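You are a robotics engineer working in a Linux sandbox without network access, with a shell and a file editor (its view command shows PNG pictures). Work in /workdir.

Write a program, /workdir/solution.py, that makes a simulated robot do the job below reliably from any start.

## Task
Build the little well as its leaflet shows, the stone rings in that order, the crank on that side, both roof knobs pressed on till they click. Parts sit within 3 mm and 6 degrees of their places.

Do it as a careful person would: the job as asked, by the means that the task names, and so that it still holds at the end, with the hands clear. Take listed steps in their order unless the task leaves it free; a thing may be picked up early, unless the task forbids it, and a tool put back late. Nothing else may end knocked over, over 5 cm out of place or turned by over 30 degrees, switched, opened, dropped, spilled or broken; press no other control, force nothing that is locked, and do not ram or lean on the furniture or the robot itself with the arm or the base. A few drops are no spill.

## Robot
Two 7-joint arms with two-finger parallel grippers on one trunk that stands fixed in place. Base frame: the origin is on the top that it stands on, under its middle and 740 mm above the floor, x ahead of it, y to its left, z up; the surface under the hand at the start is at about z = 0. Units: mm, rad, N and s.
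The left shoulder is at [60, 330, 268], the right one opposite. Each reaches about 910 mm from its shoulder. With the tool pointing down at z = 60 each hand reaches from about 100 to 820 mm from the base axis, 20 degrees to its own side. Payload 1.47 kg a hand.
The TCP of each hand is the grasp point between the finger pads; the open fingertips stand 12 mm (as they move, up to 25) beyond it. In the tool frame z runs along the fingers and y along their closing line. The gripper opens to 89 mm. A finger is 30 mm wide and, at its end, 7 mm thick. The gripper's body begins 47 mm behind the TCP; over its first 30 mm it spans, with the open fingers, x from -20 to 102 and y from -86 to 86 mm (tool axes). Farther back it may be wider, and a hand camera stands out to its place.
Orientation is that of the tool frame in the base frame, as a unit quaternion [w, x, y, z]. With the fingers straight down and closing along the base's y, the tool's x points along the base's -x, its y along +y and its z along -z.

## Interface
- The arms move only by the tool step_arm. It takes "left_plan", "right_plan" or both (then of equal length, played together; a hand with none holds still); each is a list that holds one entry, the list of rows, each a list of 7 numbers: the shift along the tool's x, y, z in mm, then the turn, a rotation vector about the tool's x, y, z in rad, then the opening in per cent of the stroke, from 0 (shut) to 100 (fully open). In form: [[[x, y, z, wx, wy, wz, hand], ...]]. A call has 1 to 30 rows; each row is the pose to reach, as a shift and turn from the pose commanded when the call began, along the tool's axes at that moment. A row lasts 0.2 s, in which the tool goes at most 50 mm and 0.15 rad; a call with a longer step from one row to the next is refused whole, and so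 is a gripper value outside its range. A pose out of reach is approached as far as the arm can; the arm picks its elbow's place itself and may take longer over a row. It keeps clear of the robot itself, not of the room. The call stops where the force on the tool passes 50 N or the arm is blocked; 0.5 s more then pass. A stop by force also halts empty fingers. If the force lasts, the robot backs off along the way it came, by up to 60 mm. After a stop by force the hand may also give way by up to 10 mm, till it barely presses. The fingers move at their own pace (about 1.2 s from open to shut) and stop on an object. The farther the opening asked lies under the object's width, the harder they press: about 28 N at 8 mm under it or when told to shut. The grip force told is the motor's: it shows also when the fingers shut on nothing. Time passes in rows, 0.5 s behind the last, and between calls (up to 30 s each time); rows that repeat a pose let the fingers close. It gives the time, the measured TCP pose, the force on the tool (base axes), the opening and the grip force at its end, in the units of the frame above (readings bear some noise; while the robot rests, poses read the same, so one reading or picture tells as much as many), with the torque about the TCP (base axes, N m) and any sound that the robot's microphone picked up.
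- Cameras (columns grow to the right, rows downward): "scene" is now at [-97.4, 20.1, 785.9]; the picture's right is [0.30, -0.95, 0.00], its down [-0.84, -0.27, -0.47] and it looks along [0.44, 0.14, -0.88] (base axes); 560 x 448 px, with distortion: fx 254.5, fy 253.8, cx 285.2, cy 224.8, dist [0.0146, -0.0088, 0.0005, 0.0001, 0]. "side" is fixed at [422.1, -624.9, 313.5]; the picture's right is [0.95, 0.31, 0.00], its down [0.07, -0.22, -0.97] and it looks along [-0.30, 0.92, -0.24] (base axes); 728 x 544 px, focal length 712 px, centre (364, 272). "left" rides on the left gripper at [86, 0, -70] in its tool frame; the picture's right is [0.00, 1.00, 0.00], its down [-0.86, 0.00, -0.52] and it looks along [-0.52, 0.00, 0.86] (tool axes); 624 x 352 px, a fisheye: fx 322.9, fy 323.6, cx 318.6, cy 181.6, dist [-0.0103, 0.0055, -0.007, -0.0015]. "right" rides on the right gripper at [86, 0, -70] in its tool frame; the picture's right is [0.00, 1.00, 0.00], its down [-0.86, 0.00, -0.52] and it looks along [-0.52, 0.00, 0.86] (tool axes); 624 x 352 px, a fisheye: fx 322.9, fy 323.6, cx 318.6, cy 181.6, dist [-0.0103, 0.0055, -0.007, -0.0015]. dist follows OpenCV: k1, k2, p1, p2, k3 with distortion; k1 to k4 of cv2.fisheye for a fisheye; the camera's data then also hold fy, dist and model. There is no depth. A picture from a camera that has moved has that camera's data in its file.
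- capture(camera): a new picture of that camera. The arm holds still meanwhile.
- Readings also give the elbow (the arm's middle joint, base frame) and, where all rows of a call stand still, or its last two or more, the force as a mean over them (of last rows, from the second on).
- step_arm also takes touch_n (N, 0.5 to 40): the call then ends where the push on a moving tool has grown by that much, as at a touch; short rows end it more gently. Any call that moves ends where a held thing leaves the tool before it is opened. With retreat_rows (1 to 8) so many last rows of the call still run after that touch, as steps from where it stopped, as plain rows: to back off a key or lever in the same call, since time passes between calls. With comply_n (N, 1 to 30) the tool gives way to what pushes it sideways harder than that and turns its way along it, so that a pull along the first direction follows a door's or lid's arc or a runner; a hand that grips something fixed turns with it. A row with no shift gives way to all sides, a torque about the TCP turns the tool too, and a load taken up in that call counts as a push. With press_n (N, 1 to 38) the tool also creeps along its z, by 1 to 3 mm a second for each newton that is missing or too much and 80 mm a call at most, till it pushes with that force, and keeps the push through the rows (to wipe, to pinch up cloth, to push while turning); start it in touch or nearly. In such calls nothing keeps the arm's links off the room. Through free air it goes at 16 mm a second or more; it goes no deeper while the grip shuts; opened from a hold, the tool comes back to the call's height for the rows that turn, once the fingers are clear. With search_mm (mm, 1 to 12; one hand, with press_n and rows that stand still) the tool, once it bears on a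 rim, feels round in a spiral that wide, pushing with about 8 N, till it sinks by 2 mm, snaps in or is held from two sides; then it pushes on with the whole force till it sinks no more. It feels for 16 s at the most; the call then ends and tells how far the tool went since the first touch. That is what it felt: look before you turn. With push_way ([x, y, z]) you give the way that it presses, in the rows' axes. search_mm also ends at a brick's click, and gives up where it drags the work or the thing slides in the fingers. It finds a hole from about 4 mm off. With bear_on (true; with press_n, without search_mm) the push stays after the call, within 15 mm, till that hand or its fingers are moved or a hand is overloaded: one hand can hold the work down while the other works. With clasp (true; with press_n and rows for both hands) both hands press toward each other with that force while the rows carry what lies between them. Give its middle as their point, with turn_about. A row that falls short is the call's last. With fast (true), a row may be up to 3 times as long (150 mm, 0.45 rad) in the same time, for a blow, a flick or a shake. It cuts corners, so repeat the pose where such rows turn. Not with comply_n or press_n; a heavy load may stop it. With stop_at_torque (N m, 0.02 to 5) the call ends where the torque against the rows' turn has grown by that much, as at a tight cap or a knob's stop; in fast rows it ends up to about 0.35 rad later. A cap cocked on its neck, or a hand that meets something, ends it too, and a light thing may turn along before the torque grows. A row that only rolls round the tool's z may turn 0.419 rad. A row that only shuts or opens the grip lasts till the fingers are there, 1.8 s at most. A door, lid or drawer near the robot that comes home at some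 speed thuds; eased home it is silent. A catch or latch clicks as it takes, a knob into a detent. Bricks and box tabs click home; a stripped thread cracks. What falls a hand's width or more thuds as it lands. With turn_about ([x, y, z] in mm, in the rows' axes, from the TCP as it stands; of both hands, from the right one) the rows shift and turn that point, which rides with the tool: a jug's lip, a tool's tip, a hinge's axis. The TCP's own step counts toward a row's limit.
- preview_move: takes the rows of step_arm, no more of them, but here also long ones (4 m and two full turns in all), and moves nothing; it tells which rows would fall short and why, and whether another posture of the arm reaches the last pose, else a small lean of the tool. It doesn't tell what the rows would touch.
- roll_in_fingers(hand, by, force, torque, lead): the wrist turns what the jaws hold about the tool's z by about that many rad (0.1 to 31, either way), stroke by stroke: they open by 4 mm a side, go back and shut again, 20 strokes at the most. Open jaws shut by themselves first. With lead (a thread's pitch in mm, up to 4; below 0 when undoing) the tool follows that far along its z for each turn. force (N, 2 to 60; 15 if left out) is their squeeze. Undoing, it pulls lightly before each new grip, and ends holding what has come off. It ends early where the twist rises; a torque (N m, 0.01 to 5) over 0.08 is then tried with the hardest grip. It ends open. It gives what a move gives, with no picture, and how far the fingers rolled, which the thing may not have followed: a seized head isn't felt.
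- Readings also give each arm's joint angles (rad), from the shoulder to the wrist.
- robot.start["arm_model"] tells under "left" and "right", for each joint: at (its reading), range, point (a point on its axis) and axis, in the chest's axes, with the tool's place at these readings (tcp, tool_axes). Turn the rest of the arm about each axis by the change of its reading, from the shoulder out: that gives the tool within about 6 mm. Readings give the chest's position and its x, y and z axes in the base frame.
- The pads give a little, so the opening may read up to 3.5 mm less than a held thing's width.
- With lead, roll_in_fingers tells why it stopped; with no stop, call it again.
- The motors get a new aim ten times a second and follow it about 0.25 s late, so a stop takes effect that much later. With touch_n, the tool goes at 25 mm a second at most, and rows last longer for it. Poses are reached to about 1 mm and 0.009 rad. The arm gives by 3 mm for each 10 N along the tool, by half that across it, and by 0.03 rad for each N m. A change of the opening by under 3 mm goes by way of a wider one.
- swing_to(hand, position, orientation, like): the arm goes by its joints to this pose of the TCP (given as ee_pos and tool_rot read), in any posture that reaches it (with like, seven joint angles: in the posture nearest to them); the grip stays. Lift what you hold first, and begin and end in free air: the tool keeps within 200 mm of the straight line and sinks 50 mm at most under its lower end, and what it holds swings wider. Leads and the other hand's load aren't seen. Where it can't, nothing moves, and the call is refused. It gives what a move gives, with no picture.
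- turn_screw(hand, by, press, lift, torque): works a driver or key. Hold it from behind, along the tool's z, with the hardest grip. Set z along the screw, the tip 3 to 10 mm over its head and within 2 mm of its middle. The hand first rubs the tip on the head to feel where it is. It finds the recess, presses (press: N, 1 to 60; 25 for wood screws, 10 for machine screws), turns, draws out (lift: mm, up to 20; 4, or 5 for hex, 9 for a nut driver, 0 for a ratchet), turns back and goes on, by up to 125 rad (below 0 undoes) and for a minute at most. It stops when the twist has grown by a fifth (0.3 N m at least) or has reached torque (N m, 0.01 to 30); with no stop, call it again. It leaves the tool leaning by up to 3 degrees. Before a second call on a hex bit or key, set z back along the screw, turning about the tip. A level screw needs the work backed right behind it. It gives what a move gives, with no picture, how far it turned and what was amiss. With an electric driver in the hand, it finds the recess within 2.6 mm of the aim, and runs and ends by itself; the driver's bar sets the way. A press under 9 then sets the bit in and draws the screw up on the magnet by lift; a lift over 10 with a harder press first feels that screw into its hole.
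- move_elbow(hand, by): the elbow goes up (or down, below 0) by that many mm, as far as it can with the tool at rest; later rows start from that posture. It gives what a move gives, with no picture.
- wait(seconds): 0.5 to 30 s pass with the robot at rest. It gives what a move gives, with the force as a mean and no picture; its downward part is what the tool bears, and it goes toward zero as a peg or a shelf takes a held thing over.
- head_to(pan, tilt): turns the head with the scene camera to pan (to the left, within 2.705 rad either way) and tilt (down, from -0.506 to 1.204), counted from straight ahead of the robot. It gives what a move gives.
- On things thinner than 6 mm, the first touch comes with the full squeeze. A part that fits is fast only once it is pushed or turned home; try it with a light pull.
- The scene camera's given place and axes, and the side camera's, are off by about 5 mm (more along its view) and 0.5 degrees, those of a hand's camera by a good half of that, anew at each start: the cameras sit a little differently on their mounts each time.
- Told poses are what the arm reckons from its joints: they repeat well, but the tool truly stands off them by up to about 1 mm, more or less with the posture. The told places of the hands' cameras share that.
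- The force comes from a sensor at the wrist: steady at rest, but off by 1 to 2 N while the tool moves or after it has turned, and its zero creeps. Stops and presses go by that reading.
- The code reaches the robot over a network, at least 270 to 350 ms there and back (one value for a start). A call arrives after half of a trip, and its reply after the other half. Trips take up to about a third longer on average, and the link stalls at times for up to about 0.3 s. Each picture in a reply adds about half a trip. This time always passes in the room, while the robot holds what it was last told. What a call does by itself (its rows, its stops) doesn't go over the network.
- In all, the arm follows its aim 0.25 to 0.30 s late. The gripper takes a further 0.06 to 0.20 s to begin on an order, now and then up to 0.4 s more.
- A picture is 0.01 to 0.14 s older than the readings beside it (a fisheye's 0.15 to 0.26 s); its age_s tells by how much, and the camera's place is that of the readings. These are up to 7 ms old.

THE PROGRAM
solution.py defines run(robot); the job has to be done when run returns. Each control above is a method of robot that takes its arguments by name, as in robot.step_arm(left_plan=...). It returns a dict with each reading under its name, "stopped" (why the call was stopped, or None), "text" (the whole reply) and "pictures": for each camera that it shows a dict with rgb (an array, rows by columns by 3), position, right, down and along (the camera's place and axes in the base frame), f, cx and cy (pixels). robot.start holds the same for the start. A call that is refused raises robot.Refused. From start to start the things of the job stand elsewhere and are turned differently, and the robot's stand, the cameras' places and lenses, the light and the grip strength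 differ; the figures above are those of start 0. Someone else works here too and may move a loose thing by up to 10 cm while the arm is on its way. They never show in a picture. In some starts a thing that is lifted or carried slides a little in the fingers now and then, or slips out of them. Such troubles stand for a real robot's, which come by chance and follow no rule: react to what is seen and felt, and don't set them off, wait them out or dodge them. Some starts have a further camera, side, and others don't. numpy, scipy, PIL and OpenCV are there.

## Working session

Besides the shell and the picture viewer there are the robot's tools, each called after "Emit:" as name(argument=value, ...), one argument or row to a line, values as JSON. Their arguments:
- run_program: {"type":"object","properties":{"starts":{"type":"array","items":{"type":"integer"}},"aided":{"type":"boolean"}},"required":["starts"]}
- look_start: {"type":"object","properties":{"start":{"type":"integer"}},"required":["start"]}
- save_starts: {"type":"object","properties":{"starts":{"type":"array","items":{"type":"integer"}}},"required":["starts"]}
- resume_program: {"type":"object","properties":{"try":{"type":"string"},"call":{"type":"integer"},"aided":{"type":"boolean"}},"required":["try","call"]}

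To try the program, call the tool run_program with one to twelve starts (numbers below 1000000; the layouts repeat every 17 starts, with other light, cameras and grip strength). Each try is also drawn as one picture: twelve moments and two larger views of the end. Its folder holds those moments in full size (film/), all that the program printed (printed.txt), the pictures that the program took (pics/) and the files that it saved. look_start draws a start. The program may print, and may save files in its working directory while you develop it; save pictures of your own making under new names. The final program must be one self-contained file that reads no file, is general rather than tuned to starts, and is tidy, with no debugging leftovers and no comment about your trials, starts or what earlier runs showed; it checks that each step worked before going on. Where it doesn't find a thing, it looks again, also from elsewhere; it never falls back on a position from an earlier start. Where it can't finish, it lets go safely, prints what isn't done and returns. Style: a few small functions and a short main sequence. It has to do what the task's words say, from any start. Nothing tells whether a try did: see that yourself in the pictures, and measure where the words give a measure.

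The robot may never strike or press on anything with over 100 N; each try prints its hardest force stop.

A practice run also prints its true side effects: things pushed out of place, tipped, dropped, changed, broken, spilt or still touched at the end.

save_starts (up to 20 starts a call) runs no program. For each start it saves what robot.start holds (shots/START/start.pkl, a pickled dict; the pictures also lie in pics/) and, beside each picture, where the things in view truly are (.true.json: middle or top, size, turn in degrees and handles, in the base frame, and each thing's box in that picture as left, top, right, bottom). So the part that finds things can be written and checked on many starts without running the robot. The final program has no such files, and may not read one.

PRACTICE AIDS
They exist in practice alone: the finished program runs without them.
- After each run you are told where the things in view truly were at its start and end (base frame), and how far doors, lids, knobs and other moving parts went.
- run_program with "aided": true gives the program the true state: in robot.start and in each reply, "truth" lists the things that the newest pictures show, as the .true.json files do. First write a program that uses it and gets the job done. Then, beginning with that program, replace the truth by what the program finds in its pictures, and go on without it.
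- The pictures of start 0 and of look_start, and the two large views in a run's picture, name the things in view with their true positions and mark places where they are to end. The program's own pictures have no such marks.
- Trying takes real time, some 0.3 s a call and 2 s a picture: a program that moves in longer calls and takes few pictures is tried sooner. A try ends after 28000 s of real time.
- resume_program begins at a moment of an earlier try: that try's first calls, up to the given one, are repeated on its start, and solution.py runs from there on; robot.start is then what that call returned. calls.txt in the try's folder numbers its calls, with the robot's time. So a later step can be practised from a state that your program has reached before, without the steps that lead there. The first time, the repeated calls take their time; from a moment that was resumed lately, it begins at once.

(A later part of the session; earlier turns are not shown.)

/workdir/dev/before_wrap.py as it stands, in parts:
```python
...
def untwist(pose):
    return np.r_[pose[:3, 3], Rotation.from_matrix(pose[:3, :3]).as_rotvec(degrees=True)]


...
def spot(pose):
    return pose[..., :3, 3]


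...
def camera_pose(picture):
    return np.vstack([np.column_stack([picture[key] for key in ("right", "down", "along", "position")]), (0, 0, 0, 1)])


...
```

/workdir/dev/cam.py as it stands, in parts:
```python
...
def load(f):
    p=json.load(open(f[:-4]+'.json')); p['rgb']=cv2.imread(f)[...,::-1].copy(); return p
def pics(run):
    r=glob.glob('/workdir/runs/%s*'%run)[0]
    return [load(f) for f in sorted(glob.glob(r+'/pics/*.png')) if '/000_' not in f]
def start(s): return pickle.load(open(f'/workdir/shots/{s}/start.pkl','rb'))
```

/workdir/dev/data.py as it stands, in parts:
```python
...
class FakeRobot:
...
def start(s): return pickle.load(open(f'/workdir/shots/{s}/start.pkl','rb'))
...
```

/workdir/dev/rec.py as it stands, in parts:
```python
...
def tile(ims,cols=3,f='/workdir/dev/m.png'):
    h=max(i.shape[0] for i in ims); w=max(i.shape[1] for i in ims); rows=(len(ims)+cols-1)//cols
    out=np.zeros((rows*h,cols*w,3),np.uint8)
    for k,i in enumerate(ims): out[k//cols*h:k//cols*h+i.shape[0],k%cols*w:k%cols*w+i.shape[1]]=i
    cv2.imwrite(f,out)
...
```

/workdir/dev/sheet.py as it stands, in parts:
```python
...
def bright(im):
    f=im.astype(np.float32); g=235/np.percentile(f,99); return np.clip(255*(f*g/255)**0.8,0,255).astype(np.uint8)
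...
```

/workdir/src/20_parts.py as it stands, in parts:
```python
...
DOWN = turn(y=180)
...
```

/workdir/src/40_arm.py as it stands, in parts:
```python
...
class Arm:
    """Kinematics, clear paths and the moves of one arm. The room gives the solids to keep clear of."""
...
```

Emit:
run_program(
  starts=[238,240,241,242,245,246,247,249,250,251,253,254],
)

```text
start 238: the program ran to its end; ended at 1000 s after 478 calls; force stops 0; side effects: none; picture: runs/041_start238/film.png
truly, at the start (base frame, mm): grey stone ring middle [373.0, -25.0, 6.0], turned 173.0 degrees; cream stone ring middle [78.0, 188.0, 6.0], turned -173.0 degrees; grey stone ring middle [67.0, 102.0, 6.0], turned -135.0 degrees; red stone ring middle [233.0, -111.0, 6.0], turned 171.0 degrees; well post middle [196.0, 310.0, 84.0], turned 178.0 degrees; well post middle [256.0, 308.0, 84.0], turned 178.0 degrees; windlass middle [357.0, 243.0, 6.0], turned -116.0 degrees; tie beam middle [433.0, 152.0, 5.0], turned 91.0 degrees; well roof middle [274.0, 395.0, 18.0], turned 168.0 degrees; toy pail middle [178.0, -6.0, 17.0], turned -168.0 degrees; roof knob middle [114.0, -41.0, 9.0], turned 174.0 degrees; roof knob middle [392.0, 129.0, 9.0], turned 166.0 degrees; well leaflet middle [574.0, 79.0, 133.0], turned -93.0 degrees; burner cap middle [406.0, -235.0, 7.0], turned 90.0 degrees; post block middle [226.0, 303.0, 12.0], turned 88.0 degrees; pan support middle [251.0, -275.0, 25.0], turned 92.0 degrees
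truly, at the end (base frame, mm): grey stone ring middle [245.0, 150.0, 20.0], turned -156.0 degrees; cream stone ring middle [244.0, 150.0, 32.0], turned -67.0 degrees; grey stone ring middle [245.0, 150.0, 44.0], turned -105.0 degrees; red stone ring middle [245.0, 150.0, 56.0], turned -128.0 degrees; well post middle [250.0, 202.0, 92.0], turned -90.0 degrees; well post middle [250.0, 98.0, 92.0], turned -90.0 degrees; windlass middle [250.0, 139.0, 94.0], turned -90.0 degrees; tie beam middle [257.0, 149.0, 131.0], turned -90.0 degrees; well roof middle [255.0, 150.0, 146.0], turned 90.0 degrees; toy pail middle [205.0, 194.0, 31.0], turned -90.0 degrees; roof knob middle [256.0, 98.0, 173.0], turned -126.0 degrees; roof knob middle [256.0, 202.0, 173.0], turned -86.0 degrees; gas ring middle [296.0, -490.0, 42.0], turned -90.0 degrees; burner crown middle [406.0, -325.0, 11.0], turned -20.0 degrees; pan support middle [251.0, -275.0, 25.0], turned 92.0 degrees; post block middle [226.0, 303.0, 12.0], turned 88.0 degrees
Trying anew: the red ring slipped out of the fingers
Trying anew: the beam isn't between the fingers
Trying anew: touched something on the way to the beam
Trying anew: touched something on the way to the beam
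Trying anew: touched something on the way to the beam

start 240: the program ran to its end; ended at 750 s after 380 calls; force stops 0; side effects: none; picture: runs/041_start240/film.png
truly, at the start (base frame, mm): grey stone ring middle [376.0, 60.0, 6.0], turned -15.0 degrees; cream stone ring middle [170.0, 302.0, 6.0], turned -48.0 degrees; grey stone ring middle [413.0, -27.0, 6.0], turned 144.0 degrees; red stone ring middle [174.0, 96.0, 6.0], turned -31.0 degrees; well post middle [268.0, 327.0, 84.0], turned -171.0 degrees; well post middle [328.0, 336.0, 84.0], turned -171.0 degrees; windlass middle [442.0, 204.0, 6.0], turned -96.0 degrees; tie beam middle [451.0, 362.0, 5.0], turned -177.0 degrees; well roof middle [419.0, 452.0, 18.0], turned 14.0 degrees; toy pail middle [491.0, 49.0, 17.0], turned 3.0 degrees; roof knob middle [482.0, -22.0, 9.0], turned 129.0 degrees; roof knob middle [372.0, 194.0, 9.0], turned 6.0 degrees; well leaflet middle [630.0, 200.0, 133.0], turned -90.0 degrees; post block middle [299.0, 325.0, 12.0], turned 99.0 degrees; burner cap middle [456.0, -185.0, 7.0], turned 90.0 degrees; pan support middle [301.0, -225.0, 25.0], turned 92.0 degrees
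truly, at the end (base frame, mm): grey stone ring middle [294.0, 200.0, 20.0], turned 15.0 degrees; cream stone ring middle [294.0, 200.0, 32.0], turned -33.0 degrees; grey stone ring middle [294.0, 199.0, 44.0], turned 173.0 degrees; red stone ring middle [294.0, 200.0, 56.0], turned 0.0 degrees; well post middle [300.0, 252.0, 92.0], turned -90.0 degrees; well post middle [300.0, 148.0, 92.0], turned -90.0 degrees; windlass middle [300.0, 189.0, 94.0], turned -90.0 degrees; tie beam middle [307.0, 199.0, 131.0], turned 90.0 degrees; well roof middle [307.0, 200.0, 146.0], turned -90.0 degrees; toy pail middle [253.0, 246.0, 31.0], turned 90.0 degrees; roof knob middle [306.0, 148.0, 173.0], turned 144.0 degrees; roof knob middle [306.0, 252.0, 173.0], turned 126.0 degrees; gas ring middle [346.0, -440.0, 42.0], turned -90.0 degrees; post block middle [299.0, 325.0, 12.0], turned 99.0 degrees; well base middle [286.0, 200.0, 30.0], turned -90.0 degrees; pan support middle [301.0, -225.0, 25.0], turned 92.0 degrees

start 241: the program ran to its end; ended at 706 s after 368 calls; force stops 0; side effects: none; picture: runs/041_start241/film.png
truly, at the start (base frame, mm): grey stone ring middle [278.0, -135.0, 6.0], turned -48.0 degrees; cream stone ring middle [263.0, -24.0, 6.0], turned 38.0 degrees; grey stone ring middle [103.0, 43.0, 6.0], turned 83.0 degrees; red stone ring middle [116.0, -133.0, 6.0], turned -90.0 degrees; well post middle [200.0, 332.0, 84.0], turned 173.0 degrees; well post middle [260.0, 325.0, 84.0], turned 173.0 degrees; windlass middle [380.0, 72.0, 6.0], turned -77.0 degrees; tie beam middle [181.0, 399.0, 5.0], turned 0.0 degrees; well roof middle [391.0, 324.0, 18.0], turned -102.0 degrees; toy pail middle [425.0, -41.0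, 17.0], turned -54.0 degrees; roof knob middle [126.0, 121.0, 9.0], turned -34.0 degrees; roof knob middle [475.0, -133.0, 9.0], turned -55.0 degrees; burner cap middle [406.0, -235.0, 7.0], turned 90.0 degrees; well leaflet middle [568.0, 146.0, 133.0], turned -87.0 degrees; burner crown middle [406.0, -325.0, 11.0], turned -20.0 degrees; pan support middle [251.0, -275.0, 25.0], turned 92.0 degrees
truly, at the end (base frame, mm): grey stone ring middle [245.0, 150.0, 20.0], turned -2.0 degrees; cream stone ring middle [245.0, 150.0, 32.0], turned 69.0 degrees; grey stone ring middle [245.0, 150.0, 44.0], turned 112.0 degrees; red stone ring middle [245.0, 150.0, 56.0], turned -30.0 degrees; well post middle [249.0, 202.0, 92.0], turned -90.0 degrees; well post middle [250.0, 98.0, 92.0], turned -91.0 degrees; windlass middle [250.0, 138.0, 94.0], turned -90.0 degrees; tie beam middle [256.0, 149.0, 131.0], turned -89.0 degrees; well roof middle [256.0, 149.0, 146.0], turned -90.0 degrees; toy pail middle [204.0, 195.0, 31.0], turned 89.0 degrees; roof knob middle [256.0, 98.0, 173.0], turned -49.0 degrees; roof knob middle [256.0, 202.0, 173.0], turned 50.0 degrees; gas ring middle [296.0, -490.0, 42.0], turned -90.0 degrees; burner crown middle [406.0, -325.0, 11.0], turned -20.0 degrees; pan support middle [251.0, -275.0, 25.0], turned 92.0 degrees; post block middle [230.0, 323.0, 12.0], turned 83.0 degrees

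start 242: the program ran to its end; ended at 697 s after 362 calls; force stops 0; side effects: none; picture: runs/041_start242/film.png
truly, at the start (base frame, mm): grey stone ring middle [260.0, 63.0, 6.0], turned -99.0 degrees; cream stone ring middle [136.0, 224.0, 6.0], turned 173.0 degrees; grey stone ring middle [458.0, -31.0, 6.0], turned 145.0 degrees; red stone ring middle [361.0, -31.0, 6.0], turned 111.0 degrees; well post middle [181.0, 345.0, 84.0], turned 164.0 degrees; well post middle [239.0, 328.0, 84.0], turned 164.0 degrees; windlass middle [434.0, 108.0, 6.0], turned -103.0 degrees; tie beam middle [425.0, 290.0, 5.0], turned 11.0 degrees; well roof middle [413.0, 441.0, 18.0], turned 149.0 degrees; toy pail middle [141.0, -9.0, 17.0], turned 71.0 degrees; roof knob middle [463.0, -113.0, 9.0], turned -179.0 degrees; roof knob middle [166.0, 78.0, 9.0], turned -96.0 degrees; burner cap middle [456.0, -185.0, 7.0], turned 90.0 degrees; pan support middle [301.0, -225.0, 25.0], turned 92.0 degrees; well base middle [286.0, 200.0, 30.0], turned -90.0 degrees; well leaflet middle [618.0, 203.0, 133.0], turned -92.0 degrees
truly, at the end (base frame, mm): grey stone ring middle [294.0, 200.0, 20.0], turned -68.0 degrees; cream stone ring middle [294.0, 201.0, 32.0], turned 143.0 degrees; grey stone ring middle [295.0, 200.0, 44.0], turned 159.0 degrees; red stone ring middle [294.0, 200.0, 56.0], turned 139.0 degrees; well post middle [300.0, 252.0, 92.0], turned -90.0 degrees; well post middle [300.0, 148.0, 92.0], turned -90.0 degrees; windlass middle [300.0, 189.0, 94.0], turned -90.0 degrees; tie beam middle [307.0, 199.0, 131.0], turned -90.0 degrees; well roof middle [307.0, 199.0, 146.0], turned 90.0 degrees; toy pail middle [254.0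, 245.0, 31.0], turned 89.0 degrees; roof knob middle [306.0, 148.0, 173.0], turned -134.0 degrees; roof knob middle [306.0, 252.0, 173.0], turned -6.0 degrees; gas ring middle [346.0, -440.0, 42.0], turned -90.0 degrees; well base middle [286.0, 200.0, 30.0], turned -90.0 degrees; post block middle [209.0, 330.0, 12.0], turned 74.0 degrees; pan support middle [301.0, -225.0, 25.0], turned 92.0 degrees

start 245: the program ran to its end; ended at 853 s after 404 calls; force stops 0; side effects: none; picture: runs/041_start245/film.png
truly, at the start (base frame, mm): grey stone ring middle [290.0, -53.0, 6.0], turned 5.0 degrees; cream stone ring middle [97.0, 123.0, 6.0], turned -33.0 degrees; grey stone ring middle [338.0, 138.0, 6.0], turned -91.0 degrees; red stone ring middle [120.0, -113.0, 6.0], turned 173.0 degrees; well post middle [177.0, 277.0, 84.0], turned -179.0 degrees; well post middle [237.0, 278.0, 84.0], turned -179.0 degrees; windlass middle [396.0, 144.0, 6.0], turned -90.0 degrees; tie beam middle [447.0, 160.0, 5.0], turned 88.0 degrees; well roof middle [267.0, 383.0, 18.0], turned 20.0 degrees; toy pail middle [436.0, -53.0, 17.0], turned 63.0 degrees; roof knob middle [337.0, 31.0, 9.0], turned -166.0 degrees; roof knob middle [378.0, -16.0, 9.0], turned 145.0 degrees; well leaflet middle [580.0, 150.0, 133.0], turned -90.0 degrees; burner cap middle [406.0, -235.0, 7.0], turned 90.0 degrees; burner crown middle [406.0, -325.0, 11.0], turned -20.0 degrees; pan support middle [251.0, -275.0, 25.0], turned 92.0 degrees
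truly, at the end (base frame, mm): grey stone ring middle [243.0, 150.0, 20.0], turned 86.0 degrees; cream stone ring middle [244.0, 149.0, 32.0], turned -60.0 degrees; grey stone ring middle [244.0, 149.0, 44.0], turned -90.0 degrees; red stone ring middle [244.0, 150.0, 56.0], turned -127.0 degrees; well post middle [250.0, 202.0, 92.0], turned -90.0 degrees; well post middle [250.0, 98.0, 92.0], turned -90.0 degrees; windlass middle [250.0, 138.0, 94.0], turned -90.0 degrees; tie beam middle [257.0, 150.0, 131.0], turned 90.0 degrees; well roof middle [257.0, 149.0, 146.0], turned -90.0 degrees; toy pail middle [204.0, 195.0, 31.0], turned -90.0 degrees; roof knob middle [256.0, 98.0, 173.0], turned -166.0 degrees; roof knob middle [256.0, 202.0, 173.0], turned -112.0 degrees; gas ring middle [296.0, -490.0, 42.0], turned -90.0 degrees; burner crown middle [406.0, -325.0, 11.0], turned -20.0 degrees; pan support middle [251.0, -275.0, 25.0], turned 92.0 degrees; post block middle [207.0, 271.0, 12.0], turned 91.0 degrees
Trying anew: the grey ring slipped out of the fingers
Trying anew: the grey ring isn't between the fingers

start 246: the program ran to its end; ended at 843 s after 415 calls; force stops 0; side effects: none; picture: runs/041_start246/film.png
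truly, at the start (base frame, mm): grey stone ring middle [406.0, 0.0, 6.0], turned 177.0 degrees; cream stone ring middle [209.0, 71.0, 6.0], turned -123.0 degrees; grey stone ring middle [437.0, -86.0, 6.0], turned -93.0 degrees; red stone ring middle [128.0, 48.0, 6.0], turned -176.0 degrees; well post middle [330.0, 346.0, 84.0], turned 178.0 degrees; well post middle [390.0, 344.0, 84.0], turned 178.0 degrees; windlass middle [453.0, 248.0, 6.0], turned -97.0 degrees; tie beam middle [391.0, 185.0, 5.0], turned 93.0 degrees; well roof middle [274.0, 450.0, 18.0], turned -9.0 degrees; toy pail middle [299.0, 17.0, 17.0], turned -119.0 degrees; roof knob middle [380.0, -70.0, 9.0], turned -13.0 degrees; roof knob middle [352.0, 71.0, 9.0], turned -70.0 degrees; post block middle [360.0, 339.0, 12.0], turned 88.0 degrees; well base middle [286.0, 200.0, 30.0], turned -90.0 degrees; burner cap middle [456.0, -185.0, 7.0], turned 90.0 degrees; pan support middle [301.0, -225.0, 25.0], turned 92.0 degrees
truly, at the end (base frame, mm): grey stone ring middle [294.0, 200.0, 20.0], turned -167.0 degrees; cream stone ring middle [294.0, 200.0, 32.0], turned -92.0 degrees; grey stone ring middle [295.0, 200.0, 44.0], turned -64.0 degrees; red stone ring middle [295.0, 200.0, 56.0], turned -131.0 degrees; well post middle [300.0, 148.0, 92.0], turned -90.0 degrees; well post middle [300.0, 252.0, 92.0], turned -90.0 degrees; windlass middle [300.0, 189.0, 94.0], turned -90.0 degrees; tie beam middle [307.0, 200.0, 131.0], turned 90.0 degrees; well roof middle [306.0, 200.0, 146.0], turned -90.0 degrees; toy pail middle [254.0, 245.0, 31.0], turned 91.0 degrees; roof knob middle [306.0, 252.0, 173.0], turned -100.0 degrees; roof knob middle [306.0, 148.0, 173.0], turned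 -40.0 degrees; gas ring middle [346.0, -440.0, 42.0], turned -90.0 degrees; post block middle [360.0, 339.0, 12.0], turned 88.0 degrees; well base middle [286.0, 200.0, 30.0], turned -90.0 degrees; pan support middle [301.0, -225.0, 25.0], turned 92.0 degrees
Trying anew: the knob slipped out of the fingers

start 247: the program ran to its end; ended at 762 s after 384 calls; force stops 0; side effects: none; picture: runs/041_start247/film.png
truly, at the start (base frame, mm): grey stone ring middle [386.0, -2.0, 6.0], turned 102.0 degrees; cream stone ring middle [121.0, 8.0, 6.0], turned -17.0 degrees; grey stone ring middle [298.0, 19.0, 6.0], turned -71.0 degrees; red stone ring middle [216.0, -83.0, 6.0], turned 117.0 degrees; well post middle [200.0, 313.0, 84.0], turned -178.0 degrees; well post middle [260.0, 315.0, 84.0], turned -178.0 degrees; windlass middle [396.0, 144.0, 6.0], turned -90.0 degrees; tie beam middle [325.0, 239.0, 5.0], turned 89.0 degrees; well roof middle [375.0, 387.0, 18.0], turned -164.0 degrees; toy pail middle [413.0, 267.0, 17.0], turned 82.0 degrees; roof knob middle [138.0, 66.0, 9.0], turned 52.0 degrees; roof knob middle [154.0, -142.0, 9.0], turned -77.0 degrees; burner cap middle [406.0, -235.0, 7.0], turned 90.0 degrees; post block middle [231.0, 308.0, 12.0], turned 92.0 degrees; well leaflet middle [575.0, 156.0, 133.0], turned -91.0 degrees; burner crown middle [406.0, -325.0, 11.0], turned -20.0 degrees
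truly, at the end (base frame, mm): grey stone ring middle [245.0, 149.0, 20.0], turned 7.0 degrees; cream stone ring middle [244.0, 150.0, 32.0], turned -106.0 degrees; grey stone ring middle [245.0, 150.0, 44.0], turned -41.0 degrees; red stone ring middle [245.0, 150.0, 56.0], turned 163.0 degrees; well post middle [250.0, 202.0, 92.0], turned -90.0 degrees; well post middle [250.0, 98.0, 92.0], turned -90.0 degrees; windlass middle [250.0, 139.0, 94.0], turned -90.0 degrees; tie beam middle [258.0, 150.0, 131.0], turned 90.0 degrees; well roof middle [256.0, 149.0, 146.0], turned 90.0 degrees; toy pail middle [204.0, 194.0, 31.0], turned 90.0 degrees; roof knob middle [256.0, 98.0, 173.0], turned 142.0 degrees; roof knob middle [256.0, 202.0, 173.0], turned -99.0 degrees; gas ring middle [296.0, -490.0, 42.0], turned -90.0 degrees; burner crown middle [406.0, -325.0, 11.0], turned -20.0 degrees; pan support middle [251.0, -275.0, 25.0], turned 92.0 degrees; post block middle [230.0, 308.0, 12.0], turned 92.0 degrees
Trying anew: the roof slipped out of the fingers

start 249: the program ran to its end; ended at 763 s after 374 calls; force stops 0; side effects: none; picture: runs/041_start249/film.png
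truly, at the start (base frame, mm): grey stone ring middle [359.0, -66.0, 6.0], turned -22.0 degrees; cream stone ring middle [160.0, 195.0, 6.0], turned -56.0 degrees; grey stone ring middle [335.0, 54.0, 6.0], turned 84.0 degrees; red stone ring middle [38.0, 93.0, 6.0], turned -11.0 degrees; well post middle [237.0, 330.0, 84.0], turned -176.0 degrees; well post middle [297.0, 334.0, 84.0], turned -176.0 degrees; windlass middle [432.0, 212.0, 6.0], turned -60.0 degrees; tie beam middle [436.0, 310.0, 5.0], turned 176.0 degrees; well roof middle [222.0, 428.0, 18.0], turned -17.0 degrees; toy pail middle [242.0, 15.0, 17.0], turned -59.0 degrees; roof knob middle [191.0, 98.0, 9.0], turned 128.0 degrees; roof knob middle [401.0, 18.0, 9.0], turned -67.0 degrees; burner cap middle [456.0, -185.0, 7.0], turned 90.0 degrees; well leaflet middle [638.0, 188.0, 133.0], turned -89.0 degrees; burner crown middle [456.0, -275.0, 11.0], turned -20.0 degrees; pan support middle [301.0, -225.0, 25.0], turned 92.0 degrees
truly, at the end (base frame, mm): grey stone ring middle [295.0, 201.0, 20.0], turned 8.0 degrees; cream stone ring middle [294.0, 200.0, 32.0], turned -55.0 degrees; grey stone ring middle [294.0, 200.0, 44.0], turned 101.0 degrees; red stone ring middle [295.0, 200.0, 56.0], turned 16.0 degrees; well post middle [300.0, 252.0, 92.0], turned -90.0 degrees; well post middle [300.0, 148.0, 92.0], turned -90.0 degrees; windlass middle [300.0, 188.0, 94.0], turned -90.0 degrees; tie beam middle [307.0, 199.0, 131.0], turned 90.0 degrees; well roof middle [306.0, 201.0, 146.0], turned -90.0 degrees; toy pail middle [254.0, 245.0, 31.0], turned -90.0 degrees; roof knob middle [306.0, 148.0, 173.0], turned -158.0 degrees; roof knob middle [306.0, 252.0, 173.0], turned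 45.0 degrees; gas ring middle [346.0, -440.0, 42.0], turned -90.0 degrees; post block middle [267.0, 326.0, 12.0], turned 94.0 degrees; well base middle [286.0, 200.0, 30.0], turned -90.0 degrees; pan support middle [301.0, -225.0, 25.0], turned 92.0 degrees

start 250: the program ran to its end; ended at 760 s after 388 calls; force stops 0; side effects: none; picture: runs/041_start250/film.png
truly, at the start (base frame, mm): grey stone ring middle [386.0, 43.0, 6.0], turned -53.0 degrees; cream stone ring middle [241.0, 3.0, 6.0], turned -90.0 degrees; grey stone ring middle [158.0, 335.0, 6.0], turned 80.0 degrees; red stone ring middle [387.0, 198.0, 6.0], turned -83.0 degrees; well post middle [248.0, 379.0, 84.0], turned -167.0 degrees; well post middle [307.0, 393.0, 84.0], turned -167.0 degrees; windlass middle [471.0, 116.0, 6.0], turned -90.0 degrees; tie beam middle [408.0, 318.0, 5.0], turned 134.0 degrees; well roof middle [423.0, 457.0, 18.0], turned -10.0 degrees; toy pail middle [335.0, -80.0, 17.0], turned -26.0 degrees; roof knob middle [222.0, 56.0, 9.0], turned 98.0 degrees; roof knob middle [182.0, -47.0, 9.0], turned 48.0 degrees; burner cap middle [456.0, -185.0, 7.0], turned 90.0 degrees; burner crown middle [456.0, -275.0, 11.0], turned -20.0 degrees; pan support middle [301.0, -225.0, 25.0], turned 92.0 degrees; post block middle [279.0, 380.0, 12.0], turned 103.0 degrees
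truly, at the end (base frame, mm): grey stone ring middle [294.0, 200.0, 20.0], turned -38.0 degrees; cream stone ring middle [294.0, 201.0, 32.0], turned -60.0 degrees; grey stone ring middle [294.0, 200.0, 44.0], turned 110.0 degrees; red stone ring middle [294.0, 200.0, 56.0], turned -83.0 degrees; well post middle [300.0, 148.0, 92.0], turned -90.0 degrees; well post middle [300.0, 252.0, 92.0], turned -90.0 degrees; windlass middle [300.0, 188.0, 94.0], turned -90.0 degrees; tie beam middle [307.0, 200.0, 131.0], turned 90.0 degrees; well roof middle [306.0, 199.0, 146.0], turned -90.0 degrees; toy pail middle [254.0, 244.0, 31.0], turned 90.0 degrees; roof knob middle [306.0, 148.0, 173.0], turned 143.0 degrees; roof knob middle [306.0, 252.0, 173.0], turned 3.0 degrees; gas ring middle [346.0, -440.0, 42.0], turned -90.0 degrees; well base middle [286.0, 200.0, 30.0], turned -90.0 degrees; post block middle [279.0, 380.0, 12.0], turned 103.0 degrees; pan support middle [301.0, -225.0, 25.0], turned 92.0 degrees

start 251: the program ran to its end; ended at 809 s after 397 calls; force stops 0; side effects: none; picture: runs/041_start251/film.png
truly, at the start (base frame, mm): grey stone ring middle [268.0, -70.0, 6.0], turned -19.0 degrees; cream stone ring middle [98.0, 155.0, 6.0], turned -177.0 degrees; grey stone ring middle [164.0, 367.0, 6.0], turned 66.0 degrees; red stone ring middle [339.0, 42.0, 6.0], turned 70.0 degrees; well post middle [237.0, 334.0, 84.0], turned 178.0 degrees; well post middle [297.0, 332.0, 84.0], turned 178.0 degrees; windlass middle [445.0, 132.0, 6.0], turned -89.0 degrees; tie beam middle [498.0, 326.0, 5.0], turned -81.0 degrees; well roof middle [352.0, 444.0, 18.0], turned 120.0 degrees; toy pail middle [385.0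, 133.0, 17.0], turned -86.0 degrees; roof knob middle [379.0, 287.0, 9.0], turned 117.0 degrees; roof knob middle [480.0, -81.0, 9.0], turned -99.0 degrees; burner cap middle [456.0, -185.0, 7.0], turned 90.0 degrees; well base middle [286.0, 200.0, 30.0], turned -90.0 degrees; well leaflet middle [636.0, 161.0, 133.0], turned -90.0 degrees; post block middle [267.0, 327.0, 12.0], turned 88.0 degrees
truly, at the end (base frame, mm): grey stone ring middle [295.0, 201.0, 20.0], turned 12.0 degrees; cream stone ring middle [295.0, 200.0, 32.0], turned -161.0 degrees; grey stone ring middle [294.0, 200.0, 44.0], turned 28.0 degrees; red stone ring middle [294.0, 200.0, 56.0], turned 85.0 degrees; well post middle [299.0, 148.0, 92.0], turned -90.0 degrees; well post middle [300.0, 252.0, 92.0], turned -90.0 degrees; windlass middle [300.0, 189.0, 94.0], turned -90.0 degrees; tie beam middle [307.0, 200.0, 131.0], turned -91.0 degrees; well roof middle [307.0, 200.0, 146.0], turned 90.0 degrees; toy pail middle [254.0, 244.0, 31.0], turned 90.0 degrees; roof knob middle [306.0, 148.0, 173.0], turned 72.0 degrees; roof knob middle [306.0, 252.0, 173.0], turned 7.0 degrees; gas ring middle [346.0, -440.0, 42.0], turned -90.0 degrees; post block middle [267.0, 327.0, 12.0], turned 88.0 degrees; well base middle [286.0, 200.0, 30.0], turned -90.0 degrees; pan support middle [301.0, -225.0, 25.0], turned 92.0 degrees
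Trying anew: the grey ring isn't between the fingers

start 253: the program ran to its end; ended at 780 s after 390 calls; force stops 0; side effects: none; picture: runs/041_start253/film.png
truly, at the start (base frame, mm): grey stone ring middle [270.0, -13.0, 6.0], turned -81.0 degrees; cream stone ring middle [343.0, 54.0, 6.0], turned -93.0 degrees; grey stone ring middle [127.0, 45.0, 6.0], turned -46.0 degrees; red stone ring middle [139.0, 147.0, 6.0], turned -90.0 degrees; well post middle [274.0, 363.0, 84.0], turned -172.0 degrees; well post middle [333.0, 372.0, 84.0], turned -172.0 degrees; windlass middle [411.0, 226.0, 6.0], turned -118.0 degrees; tie beam middle [491.0, 205.0, 5.0], turned 90.0 degrees; well roof middle [511.0, 467.0, 18.0], turned 20.0 degrees; toy pail middle [282.0, 79.0, 17.0], turned -19.0 degrees; roof knob middle [163.0, 320.0, 9.0], turned 5.0 degrees; roof knob middle [138.0, -18.0, 9.0], turned -150.0 degrees; post block middle [304.0, 361.0, 12.0], turned 98.0 degrees; well leaflet middle [622.0, 172.0, 133.0], turned -91.0 degrees; well base middle [286.0, 200.0, 30.0], turned -90.0 degrees; burner cap middle [456.0, -185.0, 7.0], turned 90.0 degrees
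truly, at the end (base frame, mm): grey stone ring middle [295.0, 201.0, 20.0], turned -51.0 degrees; cream stone ring middle [295.0, 201.0, 32.0], turned -64.0 degrees; grey stone ring middle [296.0, 200.0, 44.0], turned -1.0 degrees; red stone ring middle [294.0, 201.0, 56.0], turned -75.0 degrees; well post middle [300.0, 252.0, 92.0], turned -90.0 degrees; well post middle [300.0, 148.0, 92.0], turned -91.0 degrees; windlass middle [300.0, 189.0, 94.0], turned -90.0 degrees; tie beam middle [306.0, 200.0, 131.0], turned 90.0 degrees; well roof middle [306.0, 201.0, 146.0], turned 90.0 degrees; toy pail middle [254.0, 244.0, 31.0], turned -91.0 degrees; roof knob middle [306.0, 148.0, 173.0], turned 80.0 degrees; roof knob middle [306.0, 252.0, 173.0], turned 179.0 degrees; gas ring middle [346.0, -440.0, 42.0], turned -90.0 degrees; post block middle [304.0, 361.0, 12.0], turned 98.0 degrees; well base middle [286.0, 200.0, 30.0], turned -90.0 degrees; pan support middle [301.0, -225.0, 25.0], turned 92.0 degrees

start 254: the program ran to its end; ended at 857 s after 444 calls; force stops 0; side effects: none; picture: runs/041_start254/film.png
truly, at the start (base frame, mm): grey stone ring middle [115.0, -79.0, 6.0], turned 16.0 degrees; cream stone ring middle [223.0, -10.0, 6.0], turned 158.0 degrees; grey stone ring middle [434.0, -11.0, 6.0], turned 148.0 degrees; red stone ring middle [115.0, 154.0, 6.0], turned 77.0 degrees; well post middle [245.0, 320.0, 84.0], turned 148.0 degrees; well post middle [295.0, 288.0, 84.0], turned 148.0 degrees; windlass middle [372.0, 189.0, 6.0], turned -86.0 degrees; tie beam middle [453.0, 159.0, 5.0], turned 88.0 degrees; well roof middle [396.0, 353.0, 18.0], turned -87.0 degrees; toy pail middle [482.0,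 -118.0, 17.0], turned 69.0 degrees; roof knob middle [319.0, -13.0, 9.0], turned -67.0 degrees; roof knob middle [323.0, 178.0, 9.0], turned 128.0 degrees; well leaflet middle [586.0, 155.0, 133.0], turned -91.0 degrees; burner cap middle [406.0, -235.0, 7.0], turned 90.0 degrees; post block middle [267.0, 298.0, 12.0], turned 58.0 degrees; burner crown middle [406.0, -325.0, 11.0], turned -20.0 degrees
truly, at the end (base frame, mm): grey stone ring middle [245.0, 149.0, 44.0], turned -119.0 degrees; cream stone ring middle [244.0, 151.0, 32.0], turned -172.0 degrees; grey stone ring middle [245.0, 149.0, 20.0], turned 135.0 degrees; red stone ring middle [244.0, 150.0, 56.0], turned 47.0 degrees; well post middle [250.0, 202.0, 92.0], turned -91.0 degrees; well post middle [250.0, 98.0, 92.0], turned -91.0 degrees; windlass middle [250.0, 138.0, 94.0], turned -90.0 degrees; tie beam middle [257.0, 149.0, 131.0], turned 90.0 degrees; well roof middle [257.0, 149.0, 146.0], turned -90.0 degrees; toy pail middle [203.0, 195.0, 31.0], turned 89.0 degrees; roof knob middle [256.0, 98.0, 173.0], turned -23.0 degrees; roof knob middle [256.0, 202.0, 173.0], turned 53.0 degrees; gas ring middle [296.0, -490.0, 42.0], turned -90.0 degrees; post block middle [267.0, 298.0, 12.0], turned 58.0 degrees; burner crown middle [406.0, -325.0, 11.0], turned -20.0 degrees; pan support middle [251.0, -275.0, 25.0], turned 92.0 degrees
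Trying anew: the grey ring slipped out of the fingers
```

View /workdir/runs/041_start238/film.png

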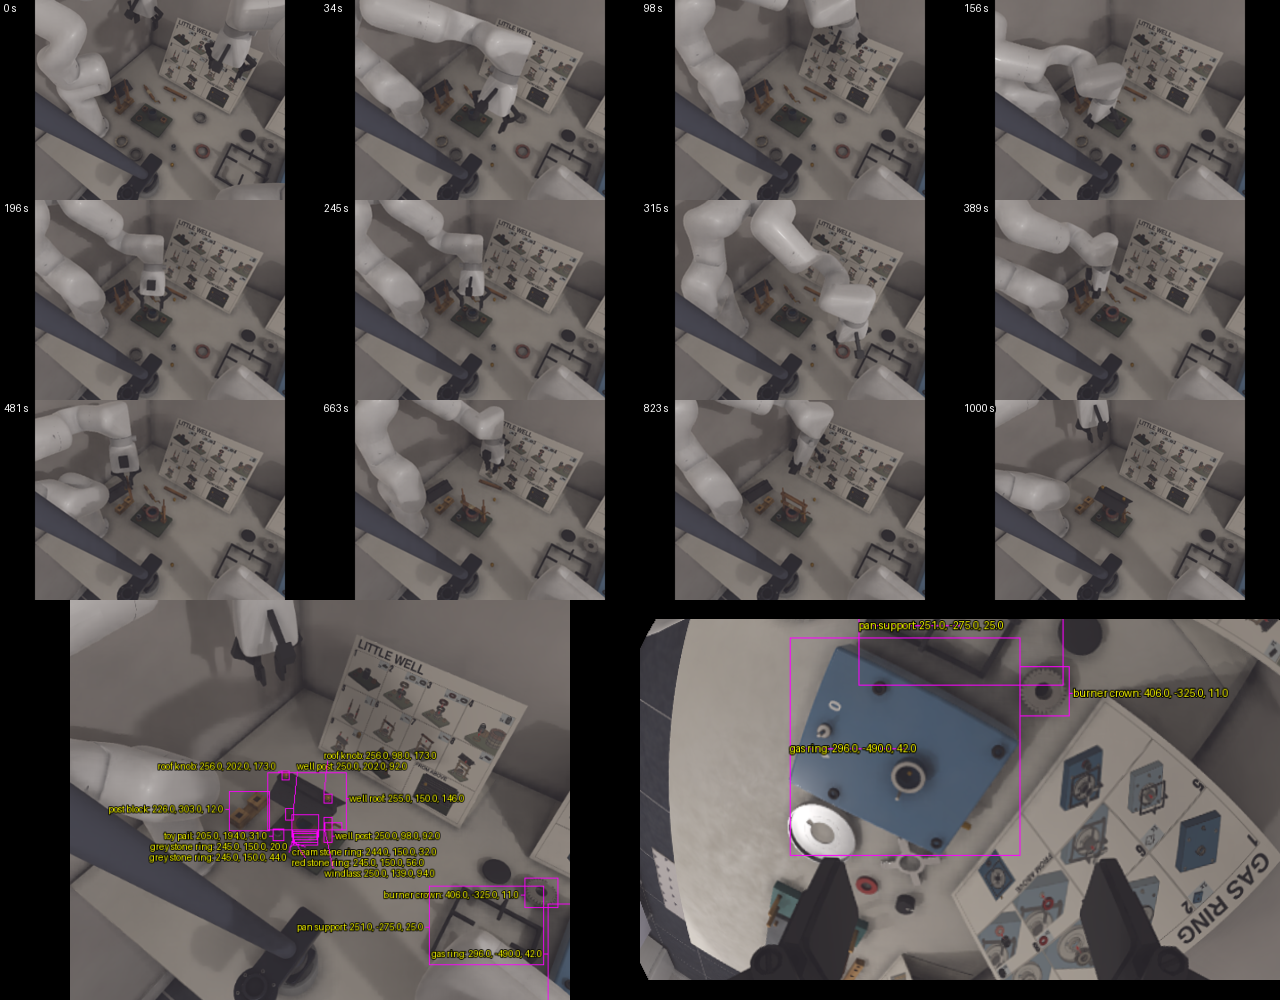

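```bash
cd /workdir; md5sum solution.py dev/final_1950.py; ls runs/041_start238 runs/041_start238/film; ls runs/041_start238/pics | wc -l; for d in runs/041_*; do echo "$d: $(cat $d/printed.txt | tr '\n' '|')"; done; cat runs/041_start238/pics/$(ls runs/041_start238/pics | grep json | head -1) | head -c 600
```

```text
d5ed1fe86b04a10b42d2603da9ce06a2  solution.py
d5ed1fe86b04a10b42d2603da9ce06a2  dev/final_1950.py
runs/041_start238:
calls.txt
film
film.png
pics
printed.txt
solution.py

runs/041_start238/film:
00_0s.png
01_34s.png
02_98s.png
03_156s.png
04_196s.png
05_245s.png
06_315s.png
07_389s.png
08_481s.png
09_663s.png
10_823s.png
11_1000s.png
252
runs/041_start238: Trying anew: the red ring slipped out of the fingers|Trying anew: the beam isn't between the fingers|Trying anew: touched something on the way to the beam|Trying anew: touched something on the way to the beam|Trying anew: touched something on the way to the beam|
runs/041_start240: 
runs/041_start241: 
runs/041_start242: 
runs/041_start245: Trying anew: the grey ring slipped out of the fingers|Trying anew: the grey ring isn't between the fingers|
runs/041_start246: Trying anew: the knob slipped out of the fingers|
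runs/041_start247: Trying anew: the roof slipped out of the fingers|
runs/041_start249: 
runs/041_start250: 
runs/041_start251: Trying anew: the grey ring isn't between the fingers|
runs/041_start253: 
runs/041_start254: Trying anew: the grey ring slipped out of the fingers|
{"position": [375.9, 334.3, 377.2], "right": [-0.0007, 1.0, -0.0001], "down": [0.8567, 0.0006, 0.5159], "along": [0.5159, 0.0002, -0.8567], "f": 322.9, "cx": 318.6, "cy": 181.6, "fy": 323.6, "dist": [-0.0103, 0.0055, -0.007, -0.0015], "model": "fisheye", "age_s": 0.181}
```

```bash
cd /workdir/dev; export OMP_NUM_THREADS=1 OPENBLAS_NUM_THREADS=1; cat > a15.py <<'P'
from rec import *
import json
ims=[]
for d in sorted(glob.glob('/workdir/runs/041_*')):
    fs=sorted(glob.glob(d+'/pics/*.png'))[-3:]
    f=min(fs,key=lambda f:json.load(open(f[:-4]+'.json'))['position'][0])
    im=bright(cv2.imread(f))[66:286,202:422]; im=cv2.resize(im,None,fx=1.6,fy=1.6,interpolation=cv2.INTER_CUBIC)
    cv2.putText(im,d[-3:],(5,22),0,0.7,(0,255,255),2); ims.append(im)
tile(ims,4)
P
python3 a15.py; cd ..; awk '$2>640 && $2<830' runs/041_start238/calls.txt | tr '\n' ';' | cut -c1-2500; ls runs/041_start238/pics/*.png | sed -n 85,126p | xargs -n1 basename | tr '\n' ' '
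```

```text
307 640.8 s step_arm;308 646.3 s swing_to;309 646.7 s capture;310 652.8 s swing_to;311 653.2 s capture;312 655.3 s swing_to;313 658.7 s swing_to;314 659.0 s capture;315 662.5 s swing_to;316 665.3 s swing_to;317 665.7 s capture;318 673.5 s swing_to;319 674.8 s swing_to;320 675.9 s step_arm;321 676.3 s capture;322 680.7 s step_arm;323 684.6 s step_arm;324 686.6 s step_arm;325 694.9 s swing_to;326 695.3 s capture;327 701.3 s swing_to;328 701.8 s capture;329 704.0 s swing_to;330 707.4 s swing_to;331 707.8 s capture;332 711.3 s swing_to;333 714.1 s swing_to;334 714.4 s capture;335 719.5 s swing_to;336 721.2 s swing_to;337 722.4 s step_arm;338 722.7 s capture;339 727.3 s step_arm;340 731.3 s step_arm;341 733.3 s step_arm;342 738.9 s swing_to;343 739.3 s capture;344 745.9 s swing_to;345 746.3 s capture;346 748.4 s swing_to;347 751.9 s swing_to;348 752.2 s capture;349 755.7 s swing_to;350 758.4 s swing_to;351 758.8 s capture;352 764.7 s swing_to;353 767.1 s swing_to;354 768.3 s step_arm;355 768.6 s capture;356 773.6 s step_arm;357 777.3 s step_arm;358 777.6 s capture;359 779.7 s step_arm;360 781.7 s step_arm;361 786.0 s swing_to;362 787.5 s swing_to;363 789.4 s step_arm;364 789.7 s capture;365 791.8 s step_arm;366 793.6 s step_arm;367 794.0 s capture;368 795.9 s step_arm;369 797.8 s step_arm;370 799.5 s step_arm;371 801.7 s step_arm;372 804.6 s step_arm;373 806.9 s step_arm;374 808.5 s step_arm;375 809.9 s step_arm;376 811.7 s step_arm;377 812.0 s capture;378 814.1 s step_arm;379 816.0 s step_arm;380 816.4 s capture;381 818.2 s step_arm;382 822.5 s swing_to;383 824.4 s swing_to;384 826.2 s step_arm;385 826.5 s capture;386 829.2 s step_arm;
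343_left.png 348_left.png 350_left.png 353_left.png 357_left.png 361_left.png 366_left.png 369_left.png 372_left.png 375_left.png 379_left.png 385_left.png 387_left.png 390_left.png 393_left.png 397_left.png 400_left.png 407_left.png 410_left.png 420_left.png 423_left.png 429_left.png 432_left.png 438_left.png 441_left.png 451_left.png 455_left.png 460_left.png 463_left.png 469_left.png 472_left.png 483_left.png 486_left.png 491_left.png 494_left.png 500_left.png 503_left.png 514_left.png 517_left.png 520_left.png 522_left.png 524_left.png 
```

View /workdir/dev/m.png

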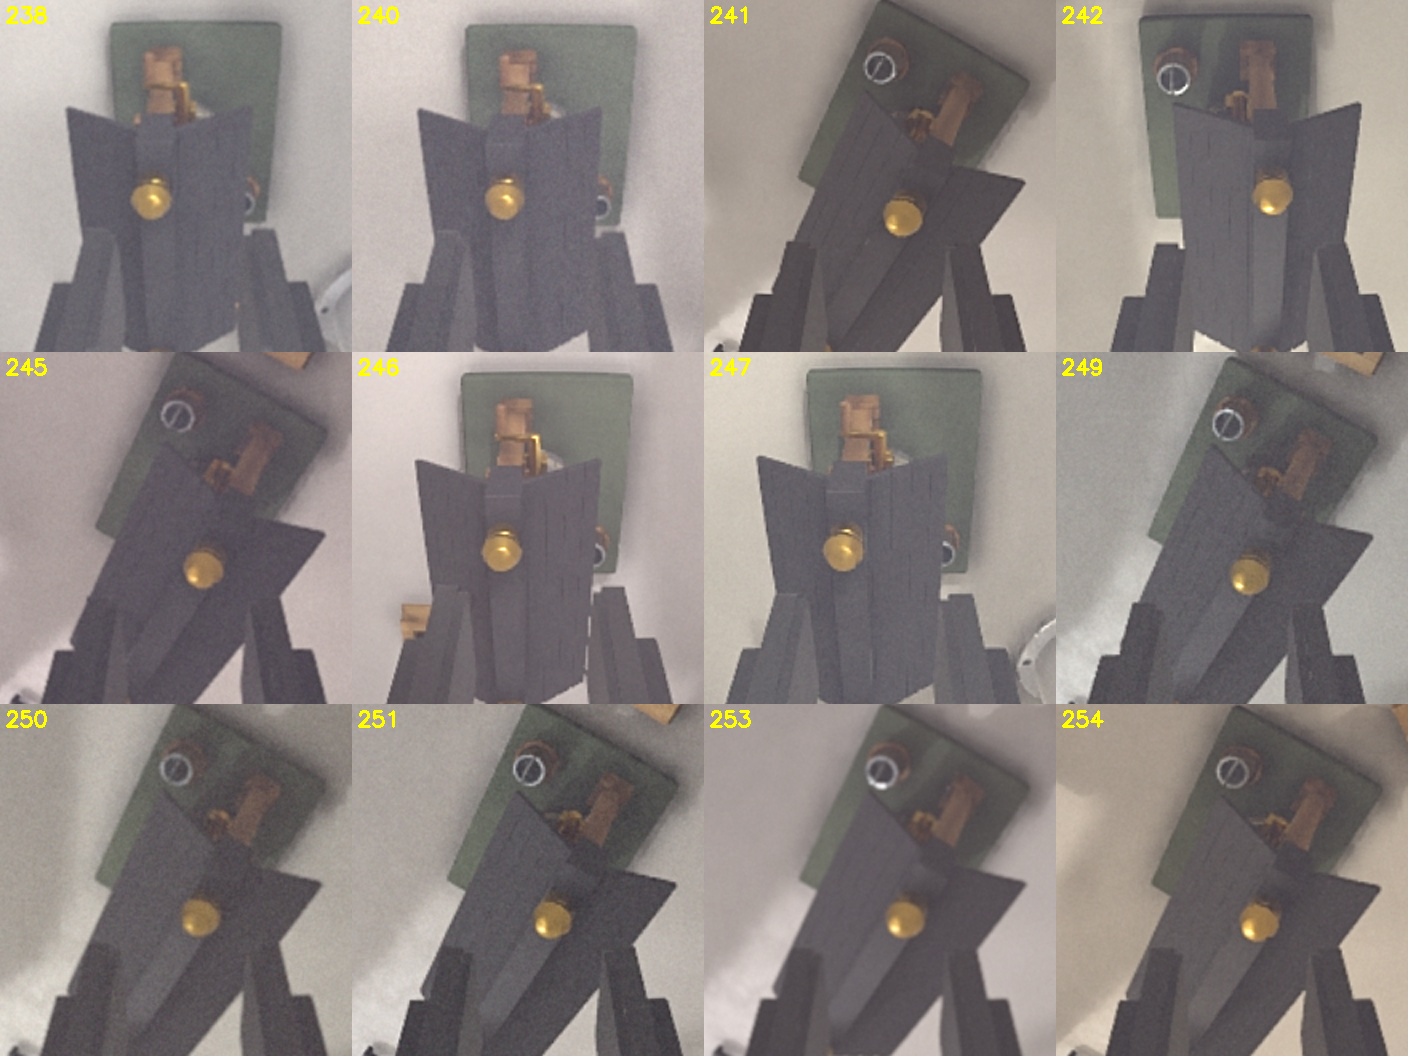

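```bash
cd /workdir/dev; export OMP_NUM_THREADS=1 OPENBLAS_NUM_THREADS=1; cat > a16.py <<'P'
from rec import *
import json
d='/workdir/runs/041_start238'
caps=[l.split() for l in open(d+'/calls.txt') if 'capture' in l]; fs=sorted(glob.glob(d+'/pics/*.png')); print(len(caps),len(fs))
ims=[]
for c,f in zip(caps,fs[len(fs)-len(caps):]):
    if 570<float(c[1])<780:
        j=json.load(open(f[:-4]+'.json')); cam=camera_pose(j); arm=Arm(FakeRobot(start(0)),'left',None); tool=cam@inv(arm.mount)
        print(c[:2],f[-12:],spot(tool),untwist(inv(DOWN)@tool)[3:])
        if spot(tool)[2]<125:
            im=bright(cv2.imread(f)); cv2.putText(im,c[1],(5,22),0,0.7,(0,255,255),2); ims.append(im)
tile(ims[:12],3)
P
python3 a16.py; awk '$2>570 && $2<645' ../runs/041_start238/calls.txt | tr '\n' ';'
```

```text
122 126
['279', '574.6'] 316_left.png [335.64 149.92 145.08] [ 0.12  0.03 90.03]
['282', '578.3'] 319_left.png [205.62 149.63 145.37] [ 0.09  0.01 89.99]
['286', '587.2'] 323_left.png [434.6  151.36  93.34] [ 0.16  0.21 89.47]
['289', '593.1'] 326_left.png [433.88 150.96  26.54] [ 0.16  0.22 89.48]
['292', '603.1'] 330_left.png [424.29 127.35 188.83] [  25.9    -3.02 -145.89]
['294', '608.7'] 332_left.png [477.11 189.92 107.8 ] [  -0.98   -0.22 -149.84]
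['297', '614.8'] 335_left.png [466.03 213.6  108.02] [ 0.68 -0.5  90.22]
['300', '621.5'] 338_left.png [463.76 183.69 107.97] [ -0.41  -0.61 -90.06]
['304', '629.7'] 343_left.png [462.88 200.97  97.51] [ 21.82  15.87 -96.34]
['309', '646.7'] 348_left.png [446.24 231.14 185.61] [  32.61   19.05 -116.38]
['311', '653.2'] 350_left.png [477.66 191.03 102.21] [  -1.08   -0.18 -149.66]
['314', '659.0'] 353_left.png [466.38 214.48 102.29] [ 0.53 -0.41 90.22]
['317', '665.7'] 357_left.png [464.76 184.19 102.22] [ -0.58  -0.71 -89.83]
['321', '676.3'] 361_left.png [465.62 202.27  96.1 ] [ 15.73 -20.68  80.9 ]
['326', '695.3'] 366_left.png [446.95 230.11 185.61] [  32.49   18.51 -116.4 ]
['328', '701.8'] 369_left.png [478.52 190.76 102.2 ] [  -1.17   -0.18 -149.73]
['331', '707.8'] 372_left.png [466.42 214.06 102.37] [ 0.66 -0.56 89.93]
['334', '714.4'] 375_left.png [464.8  184.26 102.5 ] [ -0.66  -0.71 -89.96]
['338', '722.7'] 379_left.png [464.18 200.87  96.6 ] [ 21.43  16.13 -96.34]
['343', '739.3'] 385_left.png [445.78 230.71 186.33] [  32.53   18.73 -116.38]
['345', '746.3'] 387_left.png [477.64 190.87 102.18] [  -1.17   -0.13 -149.69]
['348', '752.2'] 390_left.png [466.13 214.21 102.1 ] [ 0.67 -0.49 90.22]
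['351', '758.8'] 393_left.png [464.57 184.2  101.82] [ -0.46  -0.71 -89.94]
['355', '768.6'] 397_left.png [464.78 205.09  96.6 ] [ 20.81 -28.27  80.16]
['358', '777.6'] 400_left.png [464.55 204.98  29.82] [ 20.82 -28.28  80.17]
276 571.0 s step_arm;277 572.5 s step_arm;278 574.3 s step_arm;279 574.6 s capture;280 576.5 s step_arm;281 578.0 s step_arm;282 578.3 s capture;283 579.8 s step_arm;284 585.7 s swing_to;285 586.8 s step_arm;286 587.2 s capture;287 589.1 s step_arm;288 592.8 s step_arm;289 593.1 s capture;290 595.5 s step_arm;291 602.7 s swing_to;292 603.1 s capture;293 608.4 s swing_to;294 608.7 s capture;295 611.0 s swing_to;296 614.4 s swing_to;297 614.8 s capture;298 618.4 s swing_to;299 621.2 s swing_to;300 621.5 s capture;301 626.8 s swing_to;302 628.3 s swing_to;303 629.4 s step_arm;304 629.7 s capture;305 634.1 s step_arm;306 638.0 s step_arm;307 640.8 s step_arm;
```

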